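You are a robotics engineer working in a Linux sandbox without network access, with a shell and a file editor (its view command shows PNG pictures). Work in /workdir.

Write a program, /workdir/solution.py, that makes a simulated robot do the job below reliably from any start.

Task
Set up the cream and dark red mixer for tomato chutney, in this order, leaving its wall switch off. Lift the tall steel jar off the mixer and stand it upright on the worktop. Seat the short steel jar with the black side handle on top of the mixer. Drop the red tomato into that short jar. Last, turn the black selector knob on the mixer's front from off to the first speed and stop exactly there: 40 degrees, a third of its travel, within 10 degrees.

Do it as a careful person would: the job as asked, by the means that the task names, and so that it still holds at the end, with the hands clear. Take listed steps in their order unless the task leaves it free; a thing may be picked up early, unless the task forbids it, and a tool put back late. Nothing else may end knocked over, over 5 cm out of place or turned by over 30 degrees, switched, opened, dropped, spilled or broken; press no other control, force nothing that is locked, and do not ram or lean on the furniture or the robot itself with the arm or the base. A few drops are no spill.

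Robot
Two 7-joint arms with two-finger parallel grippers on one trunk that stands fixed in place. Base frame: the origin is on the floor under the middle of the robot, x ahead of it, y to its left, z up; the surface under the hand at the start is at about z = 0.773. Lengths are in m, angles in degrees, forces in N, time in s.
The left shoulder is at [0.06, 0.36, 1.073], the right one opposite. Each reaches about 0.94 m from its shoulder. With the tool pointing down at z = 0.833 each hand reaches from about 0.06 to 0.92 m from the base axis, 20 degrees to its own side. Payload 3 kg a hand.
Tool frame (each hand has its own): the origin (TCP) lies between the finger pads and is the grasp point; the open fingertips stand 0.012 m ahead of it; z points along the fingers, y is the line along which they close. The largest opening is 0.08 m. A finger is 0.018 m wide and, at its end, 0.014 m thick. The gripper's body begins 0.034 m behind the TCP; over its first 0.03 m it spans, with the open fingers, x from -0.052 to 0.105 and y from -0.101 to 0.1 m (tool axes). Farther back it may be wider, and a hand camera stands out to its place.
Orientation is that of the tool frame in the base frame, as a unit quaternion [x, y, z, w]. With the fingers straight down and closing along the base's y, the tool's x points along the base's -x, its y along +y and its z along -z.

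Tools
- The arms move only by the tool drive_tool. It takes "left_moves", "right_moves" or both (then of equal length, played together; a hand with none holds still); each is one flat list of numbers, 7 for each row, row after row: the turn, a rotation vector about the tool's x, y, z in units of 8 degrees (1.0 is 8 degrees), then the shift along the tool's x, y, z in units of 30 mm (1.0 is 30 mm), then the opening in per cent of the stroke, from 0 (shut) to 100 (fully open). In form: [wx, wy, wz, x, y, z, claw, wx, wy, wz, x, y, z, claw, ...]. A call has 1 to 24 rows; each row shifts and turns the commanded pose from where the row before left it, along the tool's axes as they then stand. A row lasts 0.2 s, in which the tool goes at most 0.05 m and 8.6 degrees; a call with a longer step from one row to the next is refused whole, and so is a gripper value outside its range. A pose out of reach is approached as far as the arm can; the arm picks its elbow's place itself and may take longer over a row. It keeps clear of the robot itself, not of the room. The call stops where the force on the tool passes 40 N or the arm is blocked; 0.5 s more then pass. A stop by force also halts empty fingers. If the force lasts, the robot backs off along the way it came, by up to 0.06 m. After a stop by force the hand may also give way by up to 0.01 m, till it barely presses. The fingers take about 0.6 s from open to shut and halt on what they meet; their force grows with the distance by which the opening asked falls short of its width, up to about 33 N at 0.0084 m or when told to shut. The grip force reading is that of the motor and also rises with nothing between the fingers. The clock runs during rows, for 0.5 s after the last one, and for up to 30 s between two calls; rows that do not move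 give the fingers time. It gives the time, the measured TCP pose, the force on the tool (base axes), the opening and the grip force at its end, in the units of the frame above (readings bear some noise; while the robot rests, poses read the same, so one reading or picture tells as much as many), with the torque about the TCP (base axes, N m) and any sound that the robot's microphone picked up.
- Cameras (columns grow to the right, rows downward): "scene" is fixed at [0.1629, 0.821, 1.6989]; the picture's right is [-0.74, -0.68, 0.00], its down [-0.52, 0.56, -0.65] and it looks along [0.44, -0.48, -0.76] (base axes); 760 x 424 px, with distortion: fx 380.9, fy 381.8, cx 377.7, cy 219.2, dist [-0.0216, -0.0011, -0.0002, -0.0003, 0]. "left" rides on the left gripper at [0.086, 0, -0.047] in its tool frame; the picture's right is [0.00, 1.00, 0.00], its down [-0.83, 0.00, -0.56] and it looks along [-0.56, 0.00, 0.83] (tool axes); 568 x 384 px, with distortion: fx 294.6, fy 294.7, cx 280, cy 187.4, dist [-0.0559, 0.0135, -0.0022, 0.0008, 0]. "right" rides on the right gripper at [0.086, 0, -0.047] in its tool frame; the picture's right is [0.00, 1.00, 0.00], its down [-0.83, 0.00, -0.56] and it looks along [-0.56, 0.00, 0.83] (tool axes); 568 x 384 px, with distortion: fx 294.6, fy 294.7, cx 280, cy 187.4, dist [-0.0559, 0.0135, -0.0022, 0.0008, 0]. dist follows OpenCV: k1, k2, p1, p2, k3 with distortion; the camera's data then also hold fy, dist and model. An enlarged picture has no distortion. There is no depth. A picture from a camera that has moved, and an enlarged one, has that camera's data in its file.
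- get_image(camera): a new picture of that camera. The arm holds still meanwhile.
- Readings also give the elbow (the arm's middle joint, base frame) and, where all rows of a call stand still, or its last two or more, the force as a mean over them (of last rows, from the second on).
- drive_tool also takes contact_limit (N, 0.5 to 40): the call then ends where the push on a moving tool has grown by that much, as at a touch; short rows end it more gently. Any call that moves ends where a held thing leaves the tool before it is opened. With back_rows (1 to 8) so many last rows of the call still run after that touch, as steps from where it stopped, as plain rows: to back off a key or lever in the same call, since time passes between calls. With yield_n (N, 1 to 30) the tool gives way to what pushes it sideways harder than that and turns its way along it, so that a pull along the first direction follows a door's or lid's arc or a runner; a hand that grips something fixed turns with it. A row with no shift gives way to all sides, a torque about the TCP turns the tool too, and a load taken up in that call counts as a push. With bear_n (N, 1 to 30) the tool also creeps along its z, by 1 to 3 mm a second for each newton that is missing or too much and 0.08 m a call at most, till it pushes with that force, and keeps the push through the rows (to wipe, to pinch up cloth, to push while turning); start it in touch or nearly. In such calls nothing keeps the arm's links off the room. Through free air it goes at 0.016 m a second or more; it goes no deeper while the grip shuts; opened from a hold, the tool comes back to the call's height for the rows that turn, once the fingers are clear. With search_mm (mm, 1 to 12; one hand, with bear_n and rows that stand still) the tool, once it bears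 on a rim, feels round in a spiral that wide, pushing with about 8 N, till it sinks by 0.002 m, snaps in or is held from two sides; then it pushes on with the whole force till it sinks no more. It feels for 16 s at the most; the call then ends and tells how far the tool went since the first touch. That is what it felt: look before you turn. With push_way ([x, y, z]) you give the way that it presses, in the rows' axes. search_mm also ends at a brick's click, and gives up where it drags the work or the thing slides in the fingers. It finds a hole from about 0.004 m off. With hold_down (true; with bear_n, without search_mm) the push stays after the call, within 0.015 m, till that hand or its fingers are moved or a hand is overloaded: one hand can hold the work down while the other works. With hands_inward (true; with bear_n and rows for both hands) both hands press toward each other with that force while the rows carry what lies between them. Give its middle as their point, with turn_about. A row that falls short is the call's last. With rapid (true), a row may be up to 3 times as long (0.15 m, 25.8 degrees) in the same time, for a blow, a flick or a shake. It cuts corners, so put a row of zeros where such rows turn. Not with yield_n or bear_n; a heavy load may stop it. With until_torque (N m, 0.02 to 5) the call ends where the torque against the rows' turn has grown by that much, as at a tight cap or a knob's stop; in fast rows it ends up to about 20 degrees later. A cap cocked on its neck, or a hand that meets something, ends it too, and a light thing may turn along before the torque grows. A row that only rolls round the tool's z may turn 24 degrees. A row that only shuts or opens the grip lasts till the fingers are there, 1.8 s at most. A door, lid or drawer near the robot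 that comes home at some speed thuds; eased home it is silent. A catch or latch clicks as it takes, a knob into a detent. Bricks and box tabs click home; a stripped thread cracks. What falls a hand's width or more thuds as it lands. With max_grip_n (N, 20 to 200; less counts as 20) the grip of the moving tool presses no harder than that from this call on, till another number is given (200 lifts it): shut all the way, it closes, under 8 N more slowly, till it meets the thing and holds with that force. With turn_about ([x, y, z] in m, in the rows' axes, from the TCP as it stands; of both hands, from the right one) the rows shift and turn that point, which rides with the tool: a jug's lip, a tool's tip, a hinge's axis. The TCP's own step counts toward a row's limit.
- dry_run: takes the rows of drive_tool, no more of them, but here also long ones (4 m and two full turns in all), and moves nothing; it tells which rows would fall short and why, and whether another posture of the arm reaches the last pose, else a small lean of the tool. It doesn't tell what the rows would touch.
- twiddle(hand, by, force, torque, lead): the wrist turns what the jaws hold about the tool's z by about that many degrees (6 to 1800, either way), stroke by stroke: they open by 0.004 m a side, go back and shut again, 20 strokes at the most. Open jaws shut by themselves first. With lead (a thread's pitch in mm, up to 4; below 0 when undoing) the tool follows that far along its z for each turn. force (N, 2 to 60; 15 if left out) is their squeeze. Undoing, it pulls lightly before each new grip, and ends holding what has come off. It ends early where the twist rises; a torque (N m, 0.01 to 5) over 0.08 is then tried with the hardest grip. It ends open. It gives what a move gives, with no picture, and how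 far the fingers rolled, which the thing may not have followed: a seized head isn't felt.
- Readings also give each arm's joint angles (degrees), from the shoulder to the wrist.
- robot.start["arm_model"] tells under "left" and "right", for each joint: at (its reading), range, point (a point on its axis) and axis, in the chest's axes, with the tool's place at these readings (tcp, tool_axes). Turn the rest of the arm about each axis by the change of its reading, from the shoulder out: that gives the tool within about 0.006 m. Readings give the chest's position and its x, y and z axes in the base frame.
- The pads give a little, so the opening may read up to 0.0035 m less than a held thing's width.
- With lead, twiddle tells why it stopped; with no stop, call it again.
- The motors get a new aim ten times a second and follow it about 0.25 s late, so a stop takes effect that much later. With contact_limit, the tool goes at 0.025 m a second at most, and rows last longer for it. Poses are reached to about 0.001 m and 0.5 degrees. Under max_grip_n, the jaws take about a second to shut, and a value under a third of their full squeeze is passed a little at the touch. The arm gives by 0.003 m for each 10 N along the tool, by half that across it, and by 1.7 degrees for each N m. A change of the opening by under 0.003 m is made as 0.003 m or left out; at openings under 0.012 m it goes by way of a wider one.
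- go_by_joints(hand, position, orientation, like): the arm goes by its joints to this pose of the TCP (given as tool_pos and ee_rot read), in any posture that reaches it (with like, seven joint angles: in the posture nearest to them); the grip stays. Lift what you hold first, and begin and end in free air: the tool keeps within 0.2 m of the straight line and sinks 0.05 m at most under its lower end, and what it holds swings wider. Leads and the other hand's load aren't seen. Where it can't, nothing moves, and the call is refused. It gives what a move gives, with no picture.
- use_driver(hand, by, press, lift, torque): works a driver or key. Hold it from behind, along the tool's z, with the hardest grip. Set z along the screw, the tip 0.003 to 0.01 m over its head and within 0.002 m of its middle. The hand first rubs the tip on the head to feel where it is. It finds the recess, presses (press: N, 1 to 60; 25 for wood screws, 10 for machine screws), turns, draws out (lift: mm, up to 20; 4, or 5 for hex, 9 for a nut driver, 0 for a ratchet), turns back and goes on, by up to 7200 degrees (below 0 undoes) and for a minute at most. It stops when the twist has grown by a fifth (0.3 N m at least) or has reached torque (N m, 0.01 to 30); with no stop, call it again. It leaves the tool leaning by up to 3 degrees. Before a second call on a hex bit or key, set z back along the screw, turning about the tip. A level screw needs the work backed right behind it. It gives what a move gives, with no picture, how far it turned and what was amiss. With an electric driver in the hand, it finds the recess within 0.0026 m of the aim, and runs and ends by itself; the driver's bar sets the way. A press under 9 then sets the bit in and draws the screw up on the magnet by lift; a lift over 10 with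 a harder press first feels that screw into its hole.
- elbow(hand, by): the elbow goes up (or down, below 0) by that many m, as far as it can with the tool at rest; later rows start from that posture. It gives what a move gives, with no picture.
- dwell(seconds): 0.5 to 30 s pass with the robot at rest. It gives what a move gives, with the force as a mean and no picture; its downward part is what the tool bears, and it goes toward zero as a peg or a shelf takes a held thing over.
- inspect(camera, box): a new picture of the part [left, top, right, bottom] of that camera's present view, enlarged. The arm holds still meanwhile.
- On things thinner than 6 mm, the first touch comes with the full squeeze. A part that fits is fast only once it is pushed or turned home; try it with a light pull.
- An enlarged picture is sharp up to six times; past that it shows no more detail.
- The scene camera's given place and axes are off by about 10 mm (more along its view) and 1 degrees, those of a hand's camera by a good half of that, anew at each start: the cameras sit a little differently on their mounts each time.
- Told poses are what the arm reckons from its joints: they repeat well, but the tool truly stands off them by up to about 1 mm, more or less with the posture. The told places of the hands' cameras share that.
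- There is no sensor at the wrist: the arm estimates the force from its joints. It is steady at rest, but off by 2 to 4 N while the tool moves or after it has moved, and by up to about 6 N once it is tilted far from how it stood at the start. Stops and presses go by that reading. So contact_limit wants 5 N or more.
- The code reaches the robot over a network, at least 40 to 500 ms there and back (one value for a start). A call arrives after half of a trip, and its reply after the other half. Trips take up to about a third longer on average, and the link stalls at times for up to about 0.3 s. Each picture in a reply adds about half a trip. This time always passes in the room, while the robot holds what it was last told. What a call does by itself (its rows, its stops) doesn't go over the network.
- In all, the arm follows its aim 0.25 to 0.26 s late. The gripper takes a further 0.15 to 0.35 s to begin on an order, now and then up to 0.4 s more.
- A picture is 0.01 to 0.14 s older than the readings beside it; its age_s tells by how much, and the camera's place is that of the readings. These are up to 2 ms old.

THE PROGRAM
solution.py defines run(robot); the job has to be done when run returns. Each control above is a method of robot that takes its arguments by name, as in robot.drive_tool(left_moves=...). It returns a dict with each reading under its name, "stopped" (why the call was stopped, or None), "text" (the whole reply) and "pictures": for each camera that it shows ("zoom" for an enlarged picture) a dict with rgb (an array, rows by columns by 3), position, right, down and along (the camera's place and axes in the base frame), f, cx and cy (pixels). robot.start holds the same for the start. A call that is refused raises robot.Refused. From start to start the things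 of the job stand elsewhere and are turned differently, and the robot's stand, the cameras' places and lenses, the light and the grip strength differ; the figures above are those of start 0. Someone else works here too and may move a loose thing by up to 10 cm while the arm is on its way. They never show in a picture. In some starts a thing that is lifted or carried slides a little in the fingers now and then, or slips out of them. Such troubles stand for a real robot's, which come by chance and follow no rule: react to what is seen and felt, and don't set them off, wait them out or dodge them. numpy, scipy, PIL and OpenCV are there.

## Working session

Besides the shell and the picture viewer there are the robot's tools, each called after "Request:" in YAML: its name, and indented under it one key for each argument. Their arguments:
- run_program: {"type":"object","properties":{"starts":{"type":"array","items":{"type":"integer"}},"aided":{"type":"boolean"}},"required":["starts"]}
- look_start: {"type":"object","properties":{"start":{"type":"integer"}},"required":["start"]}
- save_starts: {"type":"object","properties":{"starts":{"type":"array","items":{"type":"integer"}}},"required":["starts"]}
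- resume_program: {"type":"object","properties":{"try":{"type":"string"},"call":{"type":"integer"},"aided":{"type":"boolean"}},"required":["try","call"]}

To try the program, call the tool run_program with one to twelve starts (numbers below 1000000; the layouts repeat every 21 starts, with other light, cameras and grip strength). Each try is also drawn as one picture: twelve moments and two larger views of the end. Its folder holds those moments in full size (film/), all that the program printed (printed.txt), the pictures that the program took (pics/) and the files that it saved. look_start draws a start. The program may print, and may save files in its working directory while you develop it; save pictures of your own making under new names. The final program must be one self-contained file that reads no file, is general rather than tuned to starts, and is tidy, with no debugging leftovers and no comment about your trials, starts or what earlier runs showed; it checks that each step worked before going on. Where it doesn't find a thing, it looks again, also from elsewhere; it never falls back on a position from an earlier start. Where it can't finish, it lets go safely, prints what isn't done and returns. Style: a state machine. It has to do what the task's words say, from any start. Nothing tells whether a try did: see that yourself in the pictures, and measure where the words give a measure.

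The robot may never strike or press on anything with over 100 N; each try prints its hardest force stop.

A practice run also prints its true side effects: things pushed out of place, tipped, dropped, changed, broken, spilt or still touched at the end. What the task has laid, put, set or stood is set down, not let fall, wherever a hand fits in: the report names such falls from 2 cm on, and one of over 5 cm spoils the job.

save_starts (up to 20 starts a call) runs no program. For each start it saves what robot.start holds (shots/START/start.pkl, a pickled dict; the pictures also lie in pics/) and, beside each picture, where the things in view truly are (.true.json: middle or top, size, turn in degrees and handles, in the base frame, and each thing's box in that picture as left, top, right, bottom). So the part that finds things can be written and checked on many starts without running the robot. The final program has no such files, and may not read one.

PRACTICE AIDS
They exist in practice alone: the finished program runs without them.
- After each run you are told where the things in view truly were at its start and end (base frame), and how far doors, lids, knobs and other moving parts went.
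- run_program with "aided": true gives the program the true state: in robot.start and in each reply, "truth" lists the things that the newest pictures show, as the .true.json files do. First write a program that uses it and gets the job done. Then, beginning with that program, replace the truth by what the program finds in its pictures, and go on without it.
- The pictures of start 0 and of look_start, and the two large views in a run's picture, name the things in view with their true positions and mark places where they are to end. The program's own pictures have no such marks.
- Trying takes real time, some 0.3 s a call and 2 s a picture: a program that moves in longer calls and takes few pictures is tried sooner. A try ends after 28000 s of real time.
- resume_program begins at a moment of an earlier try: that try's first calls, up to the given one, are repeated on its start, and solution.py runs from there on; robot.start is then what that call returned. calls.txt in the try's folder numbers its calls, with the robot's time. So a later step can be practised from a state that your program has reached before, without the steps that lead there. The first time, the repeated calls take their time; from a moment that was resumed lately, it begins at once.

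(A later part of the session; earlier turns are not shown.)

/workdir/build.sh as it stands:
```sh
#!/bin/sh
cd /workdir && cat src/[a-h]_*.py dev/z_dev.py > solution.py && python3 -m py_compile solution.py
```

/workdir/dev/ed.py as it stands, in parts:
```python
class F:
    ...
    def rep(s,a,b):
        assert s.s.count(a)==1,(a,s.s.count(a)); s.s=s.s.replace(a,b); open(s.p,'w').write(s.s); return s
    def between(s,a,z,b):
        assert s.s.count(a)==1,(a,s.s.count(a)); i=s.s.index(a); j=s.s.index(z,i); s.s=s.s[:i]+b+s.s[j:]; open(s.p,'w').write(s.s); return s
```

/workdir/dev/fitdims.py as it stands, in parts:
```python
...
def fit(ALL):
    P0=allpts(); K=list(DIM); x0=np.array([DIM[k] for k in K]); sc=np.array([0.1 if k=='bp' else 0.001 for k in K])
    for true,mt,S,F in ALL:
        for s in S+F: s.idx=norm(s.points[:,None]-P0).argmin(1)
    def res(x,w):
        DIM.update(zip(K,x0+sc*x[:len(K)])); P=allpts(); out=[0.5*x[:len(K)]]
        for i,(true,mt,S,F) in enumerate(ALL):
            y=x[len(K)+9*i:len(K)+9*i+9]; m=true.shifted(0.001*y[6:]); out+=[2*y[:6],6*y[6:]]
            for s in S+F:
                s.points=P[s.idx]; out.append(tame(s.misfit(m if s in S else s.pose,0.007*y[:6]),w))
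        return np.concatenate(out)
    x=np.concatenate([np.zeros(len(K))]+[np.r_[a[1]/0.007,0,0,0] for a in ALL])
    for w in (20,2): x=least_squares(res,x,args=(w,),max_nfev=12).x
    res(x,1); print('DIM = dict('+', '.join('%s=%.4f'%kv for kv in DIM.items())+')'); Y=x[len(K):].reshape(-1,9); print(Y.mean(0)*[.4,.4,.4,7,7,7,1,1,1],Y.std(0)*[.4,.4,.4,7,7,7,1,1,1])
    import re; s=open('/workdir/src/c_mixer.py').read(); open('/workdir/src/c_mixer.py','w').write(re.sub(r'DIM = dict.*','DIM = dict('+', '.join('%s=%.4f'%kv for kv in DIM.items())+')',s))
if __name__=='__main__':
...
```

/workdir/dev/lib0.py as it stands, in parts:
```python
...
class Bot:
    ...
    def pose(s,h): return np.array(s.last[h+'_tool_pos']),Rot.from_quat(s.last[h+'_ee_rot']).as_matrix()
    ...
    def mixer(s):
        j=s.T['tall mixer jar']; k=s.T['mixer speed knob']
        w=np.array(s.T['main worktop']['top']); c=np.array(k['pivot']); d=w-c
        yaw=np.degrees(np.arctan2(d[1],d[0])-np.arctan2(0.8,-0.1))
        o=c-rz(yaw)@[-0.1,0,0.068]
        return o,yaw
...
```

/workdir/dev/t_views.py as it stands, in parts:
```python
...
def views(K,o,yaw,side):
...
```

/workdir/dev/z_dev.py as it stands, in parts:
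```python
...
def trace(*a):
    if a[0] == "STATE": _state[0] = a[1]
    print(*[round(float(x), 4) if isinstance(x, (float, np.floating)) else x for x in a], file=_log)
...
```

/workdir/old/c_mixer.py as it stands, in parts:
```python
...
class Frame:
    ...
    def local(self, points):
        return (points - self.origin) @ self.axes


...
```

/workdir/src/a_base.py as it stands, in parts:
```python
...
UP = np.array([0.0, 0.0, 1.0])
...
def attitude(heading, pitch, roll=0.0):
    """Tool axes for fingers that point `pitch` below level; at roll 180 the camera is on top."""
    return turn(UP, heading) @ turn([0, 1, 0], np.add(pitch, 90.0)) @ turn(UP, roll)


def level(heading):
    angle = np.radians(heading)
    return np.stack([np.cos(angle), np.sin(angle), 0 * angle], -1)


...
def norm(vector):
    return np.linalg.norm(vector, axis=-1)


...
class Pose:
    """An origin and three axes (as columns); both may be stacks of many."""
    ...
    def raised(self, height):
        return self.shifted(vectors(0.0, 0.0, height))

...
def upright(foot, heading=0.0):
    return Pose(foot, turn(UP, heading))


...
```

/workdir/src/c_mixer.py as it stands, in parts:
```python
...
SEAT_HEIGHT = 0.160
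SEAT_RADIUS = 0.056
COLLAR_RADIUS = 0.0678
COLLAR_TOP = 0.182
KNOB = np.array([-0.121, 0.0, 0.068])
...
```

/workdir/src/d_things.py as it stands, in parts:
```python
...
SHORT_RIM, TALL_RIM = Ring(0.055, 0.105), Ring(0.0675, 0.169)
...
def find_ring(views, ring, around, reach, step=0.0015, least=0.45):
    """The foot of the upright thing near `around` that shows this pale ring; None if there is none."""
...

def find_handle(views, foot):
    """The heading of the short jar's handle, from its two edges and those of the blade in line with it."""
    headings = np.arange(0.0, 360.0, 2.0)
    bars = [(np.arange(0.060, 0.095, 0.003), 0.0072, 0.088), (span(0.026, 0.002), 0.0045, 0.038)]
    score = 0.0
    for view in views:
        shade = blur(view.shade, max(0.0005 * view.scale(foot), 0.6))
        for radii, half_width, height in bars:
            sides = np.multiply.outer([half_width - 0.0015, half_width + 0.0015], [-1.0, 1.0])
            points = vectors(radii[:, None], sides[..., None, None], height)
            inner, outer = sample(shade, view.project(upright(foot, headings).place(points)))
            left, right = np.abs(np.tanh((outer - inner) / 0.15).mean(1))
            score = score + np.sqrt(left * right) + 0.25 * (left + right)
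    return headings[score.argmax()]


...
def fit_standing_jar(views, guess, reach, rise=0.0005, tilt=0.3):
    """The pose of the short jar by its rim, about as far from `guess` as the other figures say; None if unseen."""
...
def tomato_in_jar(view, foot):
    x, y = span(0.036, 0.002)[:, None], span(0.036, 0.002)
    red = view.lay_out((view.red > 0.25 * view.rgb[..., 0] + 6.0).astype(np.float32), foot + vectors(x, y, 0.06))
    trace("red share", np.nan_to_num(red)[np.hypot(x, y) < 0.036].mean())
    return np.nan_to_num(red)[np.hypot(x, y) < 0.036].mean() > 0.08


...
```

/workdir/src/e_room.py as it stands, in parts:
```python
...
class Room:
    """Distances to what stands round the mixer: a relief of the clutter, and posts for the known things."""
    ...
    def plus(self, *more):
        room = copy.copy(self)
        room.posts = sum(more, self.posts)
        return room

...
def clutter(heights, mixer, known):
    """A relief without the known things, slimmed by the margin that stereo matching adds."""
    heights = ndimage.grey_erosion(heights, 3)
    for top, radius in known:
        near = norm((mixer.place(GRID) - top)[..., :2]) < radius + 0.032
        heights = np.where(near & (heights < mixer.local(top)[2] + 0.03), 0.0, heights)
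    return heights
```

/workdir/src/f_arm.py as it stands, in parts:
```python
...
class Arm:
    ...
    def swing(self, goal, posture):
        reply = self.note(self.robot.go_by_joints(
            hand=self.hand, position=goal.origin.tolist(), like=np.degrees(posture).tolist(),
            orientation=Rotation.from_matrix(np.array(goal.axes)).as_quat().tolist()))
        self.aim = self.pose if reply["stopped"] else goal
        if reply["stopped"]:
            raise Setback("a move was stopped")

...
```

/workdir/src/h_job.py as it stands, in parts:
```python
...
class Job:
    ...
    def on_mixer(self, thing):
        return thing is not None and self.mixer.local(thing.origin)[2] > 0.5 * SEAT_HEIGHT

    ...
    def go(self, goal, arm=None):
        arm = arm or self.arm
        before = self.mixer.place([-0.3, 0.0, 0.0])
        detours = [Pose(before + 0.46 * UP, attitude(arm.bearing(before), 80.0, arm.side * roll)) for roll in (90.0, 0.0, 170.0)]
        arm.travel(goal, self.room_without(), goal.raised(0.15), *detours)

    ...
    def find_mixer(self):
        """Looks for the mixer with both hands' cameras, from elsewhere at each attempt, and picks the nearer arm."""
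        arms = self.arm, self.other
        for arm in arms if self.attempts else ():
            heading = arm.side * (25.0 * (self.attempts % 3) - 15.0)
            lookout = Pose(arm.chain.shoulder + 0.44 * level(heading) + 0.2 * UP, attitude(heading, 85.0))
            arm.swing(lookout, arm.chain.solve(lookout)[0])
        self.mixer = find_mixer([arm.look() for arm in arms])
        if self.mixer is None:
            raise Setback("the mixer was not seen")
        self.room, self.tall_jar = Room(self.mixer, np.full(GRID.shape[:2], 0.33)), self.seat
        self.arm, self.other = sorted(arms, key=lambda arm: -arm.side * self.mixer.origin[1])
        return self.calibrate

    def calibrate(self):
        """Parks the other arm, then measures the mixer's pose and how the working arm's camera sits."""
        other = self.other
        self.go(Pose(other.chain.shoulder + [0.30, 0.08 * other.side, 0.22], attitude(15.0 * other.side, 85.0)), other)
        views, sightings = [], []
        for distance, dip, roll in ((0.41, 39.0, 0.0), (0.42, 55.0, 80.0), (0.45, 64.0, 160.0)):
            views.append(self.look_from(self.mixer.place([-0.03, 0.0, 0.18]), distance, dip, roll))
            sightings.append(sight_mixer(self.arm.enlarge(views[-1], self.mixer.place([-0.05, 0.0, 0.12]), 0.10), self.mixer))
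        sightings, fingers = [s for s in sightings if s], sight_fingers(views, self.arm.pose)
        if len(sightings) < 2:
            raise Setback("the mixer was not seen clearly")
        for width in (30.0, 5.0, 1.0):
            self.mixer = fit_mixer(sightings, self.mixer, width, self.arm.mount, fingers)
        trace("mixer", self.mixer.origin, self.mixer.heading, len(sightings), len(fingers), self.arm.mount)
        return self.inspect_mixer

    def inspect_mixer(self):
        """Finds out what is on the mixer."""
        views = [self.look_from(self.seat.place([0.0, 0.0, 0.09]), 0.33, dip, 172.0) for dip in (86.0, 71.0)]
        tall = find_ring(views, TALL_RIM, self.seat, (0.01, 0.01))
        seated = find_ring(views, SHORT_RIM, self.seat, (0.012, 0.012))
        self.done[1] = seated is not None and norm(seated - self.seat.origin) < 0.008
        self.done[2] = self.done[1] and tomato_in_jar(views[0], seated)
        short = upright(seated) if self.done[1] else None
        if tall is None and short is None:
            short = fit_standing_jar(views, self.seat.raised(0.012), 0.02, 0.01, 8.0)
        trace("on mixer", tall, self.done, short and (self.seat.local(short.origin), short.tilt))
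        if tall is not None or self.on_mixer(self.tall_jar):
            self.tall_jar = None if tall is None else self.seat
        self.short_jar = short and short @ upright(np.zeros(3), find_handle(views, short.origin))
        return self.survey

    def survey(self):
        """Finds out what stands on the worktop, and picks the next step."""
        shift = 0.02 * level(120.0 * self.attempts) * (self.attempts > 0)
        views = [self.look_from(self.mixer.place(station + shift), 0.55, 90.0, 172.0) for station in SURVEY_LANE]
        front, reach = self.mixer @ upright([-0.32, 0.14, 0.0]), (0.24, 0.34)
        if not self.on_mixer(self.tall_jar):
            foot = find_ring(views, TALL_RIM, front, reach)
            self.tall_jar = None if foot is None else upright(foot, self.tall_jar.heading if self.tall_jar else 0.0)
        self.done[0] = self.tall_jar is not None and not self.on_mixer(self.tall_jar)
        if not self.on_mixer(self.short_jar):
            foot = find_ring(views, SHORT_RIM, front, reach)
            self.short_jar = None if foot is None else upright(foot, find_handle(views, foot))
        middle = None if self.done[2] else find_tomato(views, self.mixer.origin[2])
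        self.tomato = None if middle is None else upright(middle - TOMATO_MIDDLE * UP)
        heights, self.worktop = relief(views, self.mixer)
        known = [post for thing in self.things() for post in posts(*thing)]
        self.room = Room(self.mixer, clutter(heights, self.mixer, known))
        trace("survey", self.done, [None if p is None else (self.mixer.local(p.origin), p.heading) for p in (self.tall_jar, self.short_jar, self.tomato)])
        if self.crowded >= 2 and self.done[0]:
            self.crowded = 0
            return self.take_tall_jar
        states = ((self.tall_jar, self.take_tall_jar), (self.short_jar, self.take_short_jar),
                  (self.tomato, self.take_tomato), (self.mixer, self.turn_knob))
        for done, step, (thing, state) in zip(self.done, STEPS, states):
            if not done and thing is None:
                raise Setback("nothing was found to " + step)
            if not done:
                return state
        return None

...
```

```bash
cd /workdir && cat src/e_room.py src/f_arm.py src/g_plan.py; cat dev/z_dev.py; cat dev/ed.py; cat dev/sum.sh dev/lg.sh
```

```text
# ---------------------------------------------------------------- what stands on the worktop

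CELL = 0.01
GRID_X, GRID_Y, GRID_Z = np.arange(-0.70, 0.20, CELL), np.arange(-0.62, 0.66, CELL), np.arange(0.0, 0.83, CELL)
GRID = vectors(GRID_X[:, None], GRID_Y, 0.0)
LAYERS = np.r_[-0.78, -0.4, -0.2, -0.12, -0.06, 0.0, np.arange(0.02, 0.39, 0.012)]


def texture(view):
    """Local contrast of a hand camera's picture; NaN where the open fingers show."""
    contrast = np.tanh((blur(view.shade, 1.3) - blur(view.shade, 6.0)) / 0.15)
    columns, rows = ((np.arange(view.size[k]) - view.middle[k]) / view.focal[k] for k in (0, 1))
    contrast[(rows[:, None] > 0.30) & (np.abs(columns) > 0.28)] = np.nan
    return contrast


def sweep(view, views, textures, worktop):
    """Heights above the worktop of what `view` shows, at a third of its size; NaN where unsure."""
    columns, rows = np.meshgrid(np.arange(1, view.size[0], 3), np.arange(1, view.size[1], 3))
    rays = view.rays(np.stack([columns, rows], -1)).reshape(rows.shape + (3,))
    own, agreement = textures[view][rows, columns], []
    for height in LAYERS:
        points = view.at + rays * (worktop + height - view.at[2]) / np.minimum(rays[..., 2:], -0.1)
        matches = []
        for other in (other for other in views if other is not view):
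            seen = cv2.remap(textures[other], other.project(points).astype(np.float32), None,
                             cv2.INTER_LINEAR, borderValue=np.nan)
            blind = np.isnan(seen + own)
            a, b = np.where(blind, 0, seen), np.where(blind, 0, own)
            match = 2 * blur(a * b, 2.0) / (blur(a * a + b * b, 2.0) + 0.004)
            matches.append(np.where(blur(blind.astype(np.float32), 1.4) > 0.1, 0, match))
        agreement.append(np.sort(matches, 0)[-2:].mean(0))
    return np.where(np.max(agreement, 0) > 0.65, LAYERS[np.argmax(agreement, 0)], np.nan).astype(np.float32)


def relief(views, mixer):
    """On the grid: how high things stand, and where there is worktop."""
    textures = {view: texture(view) for view in views}
    on, through = np.zeros((2, len(LAYERS)) + GRID.shape[:2])
    for view in views:
        heights = sweep(view, views, textures, mixer.origin[2])
        for k in np.flatnonzero(LAYERS >= 0):
            pixels = (view.project(mixer.place(GRID + LAYERS[k] * UP)) - 1.0) / 3.0
            seen = cv2.remap(heights, pixels.astype(np.float32), None, cv2.INTER_NEAREST, borderValue=np.nan)
            on[k] += np.abs(seen - LAYERS[k]) < 0.013
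            through[k] += seen < LAYERS[k] - 0.013
    solid = (on >= 2) & (on > through)
    pieces, _ = ndimage.label(solid & (LAYERS > 0.025)[:, None, None], np.ones((3, 3, 3)))
    sizeable = (pieces > 0) & (np.bincount(pieces.ravel())[pieces] >= 20)
    heights = (sizeable * (LAYERS - 0.008)[:, None, None]).max(0)
    level_top = np.pad(solid[LAYERS == 0][0] | (heights > 0), 8)
    level_top = ndimage.binary_closing(ndimage.binary_opening(level_top, iterations=2), iterations=5)
    return heights, ndimage.binary_fill_holes(level_top)[8:-8, 8:-8]


# Things of known shape as upright cylinders: x in the thing's own axes, radius, height.
MIXER_SHAPE = [(0.0, 0.104, 0.05), (0.0, 0.094, 0.11), (0.0, 0.083, 0.16), (0.0, 0.068, COLLAR_TOP)]
KNOB_SHAPE = [(-0.105, 0.024, 0.09)]
TALL_SHAPE = [(0.0, 0.071, 0.19), (0.0, 0.018, 0.213), (0.095, 0.025, 0.165)]
HANDLE_SHAPE = [(0.068, 0.012, 0.096), (0.092, 0.013, 0.096)]
SHORT_SHAPE = [(0.0, 0.055, 0.107)] + HANDLE_SHAPE
TOMATO_SHAPE = [(0.0, 0.028, 0.046)]

# Boxes in the mixer's axes that the arms keep out of, since the survey may miss what is thin, dark or overhead.
KEEP_OUT = {"wall": ((0.145, -1.0, -1.0), (1.0, 1.0, 1.0)),
            "shelf": ((-0.05, -1.0, 0.815), (1.0, 1.0, 1.0)),
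            "hood": ((-0.33, -1.0, 0.815), (1.0, -0.2, 1.0)),
            "hob": ((-0.36, -1.0, -1.0), (1.0, -0.21, 0.09)),
            "pots": ((-0.435, -1.0, -1.0), (1.0, -0.295, 0.30)),
            "pot handles": ((-0.435, -1.0, 0.2), (-0.32, -0.235, 0.30)),
            "near utensils": ((-0.135, 0.275, -1.0), (1.0, 1.0, 0.19)),
            "far utensils": ((-0.30, 0.425, -1.0), (1.0, 1.0, 0.21))}


def posts(shape, pose):
    """A shape's cylinders where `pose` puts them, each as the middle of its top and its radius."""
    return [(pose.place([x, 0.0, height]), radius) for x, radius, height in shape] if pose else []


def post_distance(points, top, radius):
    beside, above = norm((points - top)[..., :2]) - radius, (points - top)[..., 2]
    return np.hypot(np.maximum(beside, 0), np.maximum(above, 0)) + np.minimum(np.maximum(beside, above), 0)


class Room:
    """Distances to what stands round the mixer: a relief of the clutter, and posts for the known things."""

    def __init__(self, mixer, heights=np.zeros(GRID.shape[:2])):
        self.frame, self.posts = mixer, []
        cells = vectors(GRID_X[:, None, None], GRID_Y[:, None], GRID_Z)
        solid = GRID_Z <= heights[..., None] + 0.004
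        for low, high in KEEP_OUT.values():
            solid |= ((cells > low) & (cells < high)).all(-1)
        self.field = ndimage.distance_transform_edt(~solid, CELL)

    def plus(self, *more):
        room = copy.copy(self)
        room.posts = sum(more, self.posts)
        return room

    def distance(self, points):
        cells = (self.frame.local(points) - [GRID_X[0], GRID_Y[0], 0.0]) / CELL
        distance = ndimage.map_coordinates(self.field, np.moveaxis(cells, -1, 0), order=1, mode="nearest")
        for post in self.posts:
            distance = np.minimum(distance, post_distance(points, *post))
        return distance


def clutter(heights, mixer, known):
    """A relief without the known things, slimmed by the margin that stereo matching adds."""
    heights = ndimage.grey_erosion(heights, 3)
    for top, radius in known:
        near = norm((mixer.place(GRID) - top)[..., :2]) < radius + 0.032
        heights = np.where(near & (heights < mixer.local(top)[2] + 0.03), 0.0, heights)
    return heights


# ---------------------------------------------------------------- moving an arm

class Setback(Exception):
    """A step did not go as planned."""


class Crowded(Setback):
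    """The arm has no room for a step."""


# Balls that cover the hand in the tool's axes: x, y, z, radius, the clearance wanted, the way that the jaws move it.
HAND_BALLS = np.array(
    [(0.0, side * y, z, radius, 0.008, side) for side in (-1, 1) for y, z, radius in ((0.007, 0.003, 0.011), (0.013, -0.02, 0.014))]
    + [(0.0, y, z, radius, 0.02, 0) for y in span(0.078, 0.039) for z, radius in ((-0.058, 0.025), (-0.085, 0.03))]
    + [(-0.028, 0.0, -0.062, 0.024, 0.02, 0), (0.048, 0.0, -0.065, 0.025, 0.02, 0), (0.084, 0.0, -0.06, 0.027, 0.02, 0)]
    + [(0.0, 0.0, z, 0.056, 0.035, 0) for z in (-0.135, -0.185, -0.235)])
RADII = np.r_[HAND_BALLS[:, 3], 0.065, 0.065, 0.08, 0.08, 0.09]
WANTED = np.r_[HAND_BALLS[:, 4], np.full(5, 0.04)]


class Arm:
    """One arm with its gripper and camera."""

    def __init__(self, robot, hand):
        self.robot, self.hand, self.side = robot, hand, 1.0 if hand == "left" else -1.0
        self.chain, self.mount = Chain(robot.start, hand), np.zeros(6)
        self.note(robot.start)
        self.aim, self.opening = self.pose, min(self.width, STROKE)

    def note(self, reply):
        def reading(name):
            return reply[self.hand + "_" + name]

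        self.pose = Pose(reading("tool_pos"), Rotation.from_quat(reading("ee_rot")).as_matrix())
        self.posture = np.radians(reading("joint angles"))
        self.width, self.squeeze = reading("width"), reading("grip_force")
        return reply

    @property
    def holding(self):
        return self.width > 0.001 and self.squeeze > 1.0

    def bearing(self, point):
        return bearing(point - self.chain.shoulder)

    def balls(self, postures, opening):
        """Middles of the balls that cover hand, wrist and forearm."""
        tool, points, axes = self.chain.forward(postures)
        hand = HAND_BALLS[:, :3] + vectors(0.0, 0.5 * opening * HAND_BALLS[:, 5], 0.0)
        hand = tool.origin[..., None, :] + hand @ np.swapaxes(tool.axes, -1, -2)
        elbow, wrist, across = points[..., 3, :], points[..., 5, :], 0.05 * axes[..., 5, :]
        arm = [wrist + across, wrist - across] + [wrist + part * (elbow - wrist) for part in (0.3, 0.65, 1.0)]
        return np.concatenate([hand, np.stack(arm, -2)], -2)

    def drive(self, steps, **options):
        rows = [float(x) for step in steps for x in (*step, 100.0 * self.opening / STROKE)]
        return self.note(self.robot.drive_tool(**{self.hand + "_moves": rows}, **options))

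    def glide(self, goal, pace, **options):
        """Eases along a straight line at up to `pace` metres a row; tells why it stopped short, if it did."""
        start = self.aim
        shift, twist = goal.origin - start.origin, np.degrees(rotation_vector(start.axes.T @ goal.axes))
        count = int(1.6 * max(norm(shift) / pace, norm(twist) / min(2.0 + 150.0 * pace, 8.0))) + 1
        calls = -(-count // 24)
        ramp = 0.5 - 0.5 * np.cos(np.linspace(0.0, np.pi, -(-count // calls) + 1))
        for call in range(calls):
            parts = (call + ramp) / calls
            reply = self.drive([(b - a) * np.r_[twist / 8.0, shift @ start.towards(goal, a).axes / 0.03]
                                for a, b in zip(parts, parts[1:])], **options)
            if "out of reach" in reply["text"]:
                self.aim = self.pose
                raise Setback("a pose was out of reach")
            if reply["stopped"]:
                part = (self.pose.origin - start.origin) @ shift / max(shift @ shift, 1e-9)
                self.aim = start.towards(goal, part) if norm(shift) > 0.005 else self.pose
                false_alarm = "left the tool" in reply["stopped"] and self.holding
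                return self.glide(goal, pace, **options) if false_alarm else reply["stopped"]
        self.aim = goal
        return None

    def move(self, *goals, pace=0.03):
        for goal in goals:
            if self.glide(goal, pace):
                raise Setback("a move was stopped")

    def feel(self, goal):
        """Creeps towards a pose and tells whether it met something; a touch counts once it is felt twice."""
        touch = None
        for _ in range(6):
            stopped = self.glide(goal, 0.005, contact_limit=6.0)
            if not stopped:
                return False
            if "was asked" not in stopped:
                raise Setback("a careful move was stopped")
            if touch is not None and norm(self.pose.origin - touch) < 0.004:
                break
            touch = self.pose.origin
            self.move(self.aim.shifted(0.003 * unit(self.aim.origin - goal.origin)))
        return True

    def creep(self, goal):
        """Creeps to a pose where nothing should be in the way."""
        if self.feel(goal) and norm(self.pose.origin - goal.origin) > 0.005:
            raise Setback("the hand met something on its way")

    def travel(self, goal, room, *detours):
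        """Takes the empty hand to a pose by its joints, directly if that is clear, else by a detour."""
        end, ease = self.chain.solve(goal)
        if ease < 0:
            raise Setback("a pose was out of reach")
        halfway = self.chain.forward(0.5 * (self.posture + end))[0]
        for detour in (None, *map(halfway.raised, (0.05, -0.05, 0.12, -0.12)), *detours):
            stops = [(detour, self.chain.solve(detour)[0]), (goal, end)] if detour else [(goal, end)]
            corners = [self.posture] + [posture for _, posture in stops]
            way = np.concatenate([np.linspace(a, b, 16)[1:] for a, b in zip(corners, corners[1:])])
            margins = ((room.distance(self.balls(way, self.opening)) - RADII) / np.maximum(WANTED, 0.025)).min(1)
            trace("travel", len(stops), margins.min(), ease)
            if margins.min() < min(1.0, margins[0] - 0.2, margins[-1] - 0.2):
                continue
            try:
                for stop in stops:
                    self.swing(*stop)
                return
            except self.robot.Refused as refusal:
                trace("refused", refusal)
                continue
        raise Setback("no clear way was found")

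    def swing(self, goal, posture):
        reply = self.note(self.robot.go_by_joints(
            hand=self.hand, position=goal.origin.tolist(), like=np.degrees(posture).tolist(),
            orientation=Rotation.from_matrix(np.array(goal.axes)).as_quat().tolist()))
        self.aim = self.pose if reply["stopped"] else goal
        if reply["stopped"]:
            raise Setback("a move was stopped")

    def set_jaws(self, opening):
        if abs(opening - self.opening) > 0.001:
            self.opening = opening
            self.drive(np.zeros((2, 6)))

    def grip_softly(self, widest, narrowest):
        """Feels for the width of a soft thing and holds it with about 9 N.

        Jaws that come to rest just inside a thing take it for rigid and press hard. So they close
        from open each time, and go from the first faint touch to the full depth in one step.
        """
        opening = widest
        while opening > narrowest:
            self.set_jaws(opening + 0.014)
            self.set_jaws(opening)
            squeezes = [self.squeeze] + [self.robot.dwell(seconds=0.5)[self.hand + "_grip_force"] for _ in range(2)]
            squeeze = np.median(squeezes)
            trace("squeeze", opening, self.width, *squeezes)
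            if squeeze > 4.5:
                return
            opening -= round((9.0 - squeeze) / 1500.0, 3) if squeeze > 0.45 else 0.001
        raise Setback("the grip missed")

    def look(self):
        return View(self.robot.get_image(camera=self.hand)["pictures"][self.hand], self.mount)

    def enlarge(self, view, middle, radius):
        pixel, half = view.project(middle), radius * view.scale(middle)
        if not view.inside(pixel):
            raise Setback("a thing was out of sight")
        box = np.clip([pixel - half, pixel + half], 0, view.size).astype(int).ravel().tolist()
        return View(self.robot.inspect(camera=self.hand, box=box)["pictures"]["zoom"], self.mount)


# ---------------------------------------------------------------- choosing grips and ways

LID_OPENING, RIM_OPENING, TOMATO_OPENING, KNOB_OPENING = 0.06, 0.03, 0.072, 0.055
PITCHES = np.arange(45.0, 91.0, 5.0)
FIRST_SPEED = 40.0


def comfort(margin):
    """A steep penalty for a margin near zero that fades out beyond one."""
    return -np.exp(-2.5 * np.maximum(margin, -4.0))


class Plans:
    """Candidate ways for the tool, given as named stacks of poses and rated for reach and clearance."""

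    def __init__(self, arm, room, opening, liking, **poses):
        self.poses, self.opening = poses, opening
        keys = list(poses.values())
        path = [a.towards(b, part) for a, b in zip(keys, keys[1:]) for part in (0.0, 0.5)] + keys[-1:]
        postures, self.ease = arm.chain.follow(path)
        self.balls = arm.balls(postures, opening)
        self.margin = ((room.distance(self.balls) - RADII) / WANTED).min((0, 2))
        self.merit = comfort(self.ease / 25.0) + comfort(self.margin) + liking

    def best(self, what):
        index = self.merit.argmax()
        trace("plan", what, len(self.merit), self.merit[index], self.ease[index], self.margin[index], [(name, (pose[index].tilt - 90).round(), bearing(pose[index].axes[:, 1]).round()) for name, pose in self.poses.items() if name in ('grip', 'place')])
        if self.ease[index] < 0 or self.merit[index] < -3.0:
            raise Crowded("there is no way to " + what)
        return SimpleNamespace(opening=self.opening, **{name: pose[index] for name, pose in self.poses.items()})

    def merit_beside(self, jars):
        """By how much the best merit changes with the tall jar at each of many places."""
        merits = []
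        for index in np.argsort(-self.merit)[:150]:
            balls = self.balls[:, index, :, None]
            distance = np.min([post_distance(balls, *post) for post in posts(TALL_SHAPE, jars)], (0, 1))
            merits.append(self.merit[index] + comfort(((distance.T - RADII) / (WANTED + 0.02)).min(1)))
        return np.max(merits, 0) - self.merit.max()


def carry_margin(room, shape, start, end):
    """How well the underside of a load clears the room on a straight way."""
    feet = joined([circle(radius + 0.01, 0.0, 8)[0] + [x, 0.0, 0.0]] for x, radius, _ in shape)[0]
    return np.min([room.distance(start.towards(end, part)[:, None].place(feet)).min(1)
                   for part in np.linspace(0.0, 1.0, 12)], 0) / 0.03


def tall_jar_plans(arm, room, jar, spots, later):
    """Ways to lift the tall jar by its lid's knob to one of the spots, leaving room for the `later` plans."""
    swings = span(45, 15)
    spot, swing = combinations(np.arange(len(spots)), swings)
    ends = upright(spots[spot], jar.heading + arm.bearing(spots[spot]) - arm.bearing(jar.origin) + swing)
    liking = sum(plans.merit_beside(ends) for plans in later) - 0.0005 * np.abs(swing)
    for x, radius, _ in TALL_SHAPE:
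        girth = ends[:, None].place(circle(radius, 0.04, 12)[0] + [x, 0.0, 0.0])
        liking = liking + comfort((room.distance(girth).min(1) - 0.012) / 0.02)
    liking = liking - 0.15 * norm(ends.origin - jar.origin)
    ranking = np.arange(len(spots)) * len(swings) + liking.reshape(len(spots), -1).argmax(1)
    ranking = ranking[np.argsort(-liking[ranking])]
    end, pitch, skew = combinations(ranking[:80], np.arange(35.0, 86.0, 10.0), [-20.0, 0.0, 20.0])
    low = 0.012 * np.sin(np.radians(pitch)) + 0.009 * np.cos(np.radians(pitch))
    grip = Pose(jar.place(vectors(0, 0, LID_DOME + low + 0.003)), attitude(arm.bearing(jar.origin) + skew, pitch, 180.0))
    rise = max(room.frame.origin[2] + COLLAR_TOP + 0.035 - jar.origin[2], 0.05)
    over = ends[end].raised(jar.origin[2] + rise - ends.origin[0, 2])
    liking = liking[end] + comfort(carry_margin(room, TALL_SHAPE, jar.raised(rise), over)) + 0.002 * np.minimum(pitch - 70, 0)
    return Plans(arm, room, LID_OPENING, liking, entry=grip.raised(rise), grip=grip, lift=grip.raised(rise),
                 over=over @ jar.inverse() @ grip, place=ends[end] @ jar.inverse() @ grip)


def short_jar_plans(arm, room, jar, seat):
    """Ways to pinch the short jar's wall beside the hand and to carry it onto the seat."""
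    pitch, skew, side, end_skew, height = combinations(PITCHES[1:-2], span(90, 15), [-1.0, 1.0], span(40, 20), [0.07, 0.12])
    heading = arm.bearing(jar.origin) + skew - jar.heading
    depth = 0.037 * np.sin(np.radians(pitch)) - 0.019 * np.cos(np.radians(pitch)) - 0.005
    held = Pose(WALL_RADIUS * level(heading + 90.0 * side) + vectors(0, 0, SHORT_RIM.height - depth),
                attitude(heading, pitch, 180.0))
    seated = upright(seat, arm.bearing(seat) + end_skew - heading)
    lifted = upright(jar.origin, jar.heading).raised(seat[2] + height - jar.origin[2])
    from_handle = np.minimum(np.abs(bearing(held.origin)) - 35.0, np.abs(bearing(held.place(CAMERA_AT))) - 50.0)
    liking = (comfort(from_handle / 20.0) + 12.0 * (np.minimum(depth, 0.027) - 0.027) - 0.3 * height
              + comfort(carry_margin(room, SHORT_SHAPE, lifted, seated.raised(0.06))))
    # Over the seat the jar waits a little aside, so that its black foot shows against the mixer.
    grip, aside = jar @ held, 0.025 * level(bearing(held.place(CAMERA_AT)))
    return Plans(arm, room, RIM_OPENING, liking, entry=(lifted @ held).raised(0.03), grip=grip, lift=lifted @ held,
                 over=seated.raised(0.06) @ held.shifted(aside), place=seated @ held)


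def tomato_plans(arm, room, tomato, seat):
    """Ways to take the tomato round its middle and to bring it into the mouth of the seated jar."""
    pitch, skew, roll, end_pitch, end_roll = combinations(np.arange(60.0, 121.0, 10.0), span(60, 30),
                                                          np.arange(-60.0, 181.0, 30.0), [55.0, 65.0, 80.0], [0.0, 165.0])
    grip = Pose(tomato + 0.003 * UP, attitude(arm.bearing(tomato) + skew, pitch, arm.side * roll))
    place = Pose(seat + (SHORT_RIM.height - 0.005) * UP, attitude(arm.bearing(seat), end_pitch, arm.side * end_roll))
    lift = grip.raised(place.origin[:, 2] + 0.065 - grip.origin[:, 2])
    slant = np.abs(grip.axes[:, 2, 1])
    liking = -0.003 * (np.abs(pitch - 90.0) + 85.0 - end_pitch) - 0.5 * slant - 0.001 * np.abs(roll - end_roll)
    return Plans(arm, room, TOMATO_OPENING, liking, entry=lift, grip=grip, lift=lift, over=place.raised(0.065), place=place)


def knob_plans(arm, room, mixer, by):
    """Ways to take the knob between the fingers, from the front and above, and to turn it `by` degrees."""
    pitch, lean = combinations(PITCHES[:-3], span(20, 5))
    knob, axis = mixer.place(KNOB), mixer.axes[:, 0]
    grip = Pose(knob, turn(axis, lean - 0.5 * by) @ attitude(mixer.heading, pitch))
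    turned = grip.turned(turn(axis, by), knob)
    near, clear = (pose.shifted(-0.06 * pose.axes[..., 2]) for pose in (grip, turned))
    return Plans(arm, room, KNOB_OPENING, -0.003 * np.abs(pitch - 58.0) - 0.002 * np.abs(lean),
                 entry=near.raised(0.2), near=near, grip=grip, turned=turned, clear=clear, leave=clear.raised(0.2))


# ---- development recorder
import pickle as _pickle, time as _time
np.set_printoptions(precision=4, suppress=True, linewidth=200)
_log = open("log.txt", "w", buffering=1)
_rec = []
_state = [None]
def trace(*a):
    if a[0] == "STATE": _state[0] = a[1]
    print(*[round(float(x), 4) if isinstance(x, (float, np.floating)) else x for x in a], file=_log)
class _Spy:
    def __init__(s, robot): s._r = robot; s.job = None
    def __getattr__(s, name):
        f = getattr(s._r, name)
        if name in ("start", "Refused"): return f
        def call(**kw):
            try: r = f(**kw)
            except s._r.Refused as e:
                trace("  REFUSED", name, e); raise
            h = kw.get("hand") or kw.get("camera") or ("left" if "left_moves" in kw else "right")
            if name in ("get_image", "inspect"):
                a = s.job.arm
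                p = {k: v for k, v in r["pictures"]["zoom" if name == "inspect" else h].items() if k != "rgb"}
                _rec.append(dict(state=_state[0], kind=name, hand=h, cam=p, mount=a.mount.copy(), truth=r.get("truth"),
                                 tool=(np.array(a.pose.origin), np.array(a.pose.axes)), width=a.width,
                                 things=[None if t is None else (np.array(t.origin), np.array(t.axes)) for _, t in s.job.things()],
                                 plan=None if s.job.plan is None else {k: (np.array(v.origin), np.array(v.axes)) for k, v in vars(s.job.plan).items() if isinstance(v, Pose)}))
                trace("  pic", len(_rec) - 1, name, [(t["name"], t.get("centre"), t.get("yaw"), t.get("tilt"), t.get("now"), t.get("foot_top_z")) for t in r.get("truth") or [] if _state[0] not in ("survey", "calibrate") and t["name"] in _WHAT.get(_state[0].split("_")[1], ())])
            else:
                extra = [l for l in r["text"].split("\n") if not l.startswith(("left_", "right_", "time", "chest")) and "joints allow" not in l]
                trace("  " + name[:5], h[0], "t", r["time"], r[h + "_tool_pos"], "F", r[h + "_force"], "w", r[h + "_width"], "g", r[h + "_grip_force"], "q", [round(x) for x in r[h + "_joint angles"]], extra or "")
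            return r
        return call
_WHAT = dict(tall=["tall mixer jar"], short=["small mixer jar"], tomato=["ripe tomato"], knob=["mixer speed knob"], mixer=["tall mixer jar", "small mixer jar", "ripe tomato"])
_glide = Arm.glide
def _g(self, goal, pace, **o):
    out = _glide(self, goal, pace, **o)
    e = 1000 * (self.pose.origin - self.aim.origin); w = np.degrees(rotation_vector(self.aim.axes.T @ self.pose.axes))
    if norm(e) > 1.5 or norm(w) > 0.8: trace("    off", e.round(1), w.round(1))
    return out
Arm.glide = _g
def run(robot):
    spy = _Spy(robot); spy.job = Job(spy)
    try: spy.job.run()
    finally: _pickle.dump(_rec, open("rec.pkl", "wb"))
MOST_ATTEMPTS = 6
class F:
    def __init__(s,p): s.p='/workdir/src/'+p; s.s=open(s.p).read()
    def rep(s,a,b):
        assert s.s.count(a)==1,(a,s.s.count(a)); s.s=s.s.replace(a,b); open(s.p,'w').write(s.s); return s
    def between(s,a,z,b):
        assert s.s.count(a)==1,(a,s.s.count(a)); i=s.s.index(a); j=s.s.index(z,i); s.s=s.s[:i]+b+s.s[j:]; open(s.p,'w').write(s.s); return s
#!/bin/sh
for d in /workdir/runs/$1; do echo "$(basename $d): $(grep '^plan' $d/log.txt | sed 's/np.float64//g; s/plan \([a-z]*\) [a-z ]* [0-9]* /\1 /' | awk '{printf "%s %.1f e%.0f m%.1f; ", $1,$2,$3,$4}') | $(grep '^squeeze' $d/log.txt | awk '$4>0.5{printf "%.1f>%.1f/%.1f ", 1000*$2,1000*$3,$4}') | $(grep 'jar down' $d/log.txt | awk '{printf "%s %.1f ", $1, 1000*$4}')"; done
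#!/bin/sh
# usage: lg.sh run from-state
sed -n "/STATE $2/,\$p" /workdir/runs/$1/log.txt | grep -v "^travel 1\|go_by\|get_image \[\]\|inspect \[\]" | sed 's/np.float64//g; s/array//g; s/the force on the tool changed by as much as was asked.*/TOUCH/; s/ (right hand)//; s/ (left hand)//' | cut -c1-${4:-190} | head -${3:-50}
```

```bash
cd /workdir/dev && cat > /tmp/e.py <<'EOF'
from ed import F
F('d_things.py').rep('''def find_handle(views, foot):''','''def find_on_mixer(views, ring, mixer):
    """The foot of a jar that stands in the mixer's seat or is perched on its collar; None if there is none."""
    seat = mixer.raised(SEAT_HEIGHT)
    foot = find_ring(views, ring, seat, (0.012, 0.012))
    if foot is not None and norm(foot - seat.origin) < SEAT_PLAY:
        return foot
    return find_ring(views, ring, mixer.raised(COLLAR_TOP), (0.07, 0.07))


def find_handle(views, foot):''')
F('c_mixer.py').rep('''SEAT_RADIUS = 0.056
COLLAR_RADIUS = 0.0678
''','''SEAT_PLAY = 0.008
''')
f=F('h_job.py')
f.between('''        tall = find_ring(views, TALL_RIM, self.seat, (0.01, 0.01))''','''        return self.survey''','''        tall = find_on_mixer(views, TALL_RIM, self.mixer)
        foot = find_on_mixer(views, SHORT_RIM, self.mixer) if tall is None else None
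        self.done[1] = foot is not None and norm(foot - self.seat.origin) < SEAT_PLAY
        self.done[2] = self.done[1] and tomato_in_jar(views[0], foot)
        short = None if foot is None else upright(foot)
        if tall is None and not self.done[1]:
            short = fit_standing_jar(views, short or self.seat.raised(0.012), 0.02, 0.01, 8.0)
        trace("on mixer", tall, self.done, short and (self.seat.local(short.origin), short.tilt))
        if tall is not None or self.on_mixer(self.tall_jar):
            self.tall_jar = None if tall is None else upright(tall, self.mixer.heading)
        self.short_jar = short and short @ upright(np.zeros(3), find_handle(views, short.origin))
''')
f.rep('''        self.go(Pose(other.chain.shoulder + [0.30, 0.08 * other.side, 0.22], attitude(15.0 * other.side, 85.0)), other)
''','''        self.go(other.lookout(60.0, 0.36), other)
''')
f.between('''            heading = arm.side * (25.0''','''            arm.swing(lookout''','''            lookout = arm.lookout(25.0 * (self.attempts % 3) - 15.0, 0.44)
''')
f.rep('''        self.room = Room(self.mixer, clutter(heights, self.mixer, known))
''','''        self.room = Room(self.mixer, clutter(heights, self.mixer, known)).plus([(self.other.pose.origin + 0.4 * UP, 0.14)])
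''')
F('f_arm.py').rep('''    def balls(self, postures, opening):''','''    def lookout(self, outward, distance):
        """A pose high over the worktop, turned by `outward` degrees towards the arm's own side."""
        heading = self.side * outward
        return Pose(self.chain.shoulder + distance * level(heading) + 0.23 * UP, attitude(heading, 85.0))

    def balls(self, postures, opening):''')
EOF
PYTHONPATH=. python /tmp/e.py && cd .. && ./build.sh && python -c "import solution" && grep -n "REFUSED" runs/045_start18/log.txt | head -3; rm -f log.txt
```

```text
185:  REFUSED go_by_joints it found no way there; nothing moved
189:  REFUSED go_by_joints it found no way there; nothing moved
193:  REFUSED go_by_joints it found no way there; nothing moved
```

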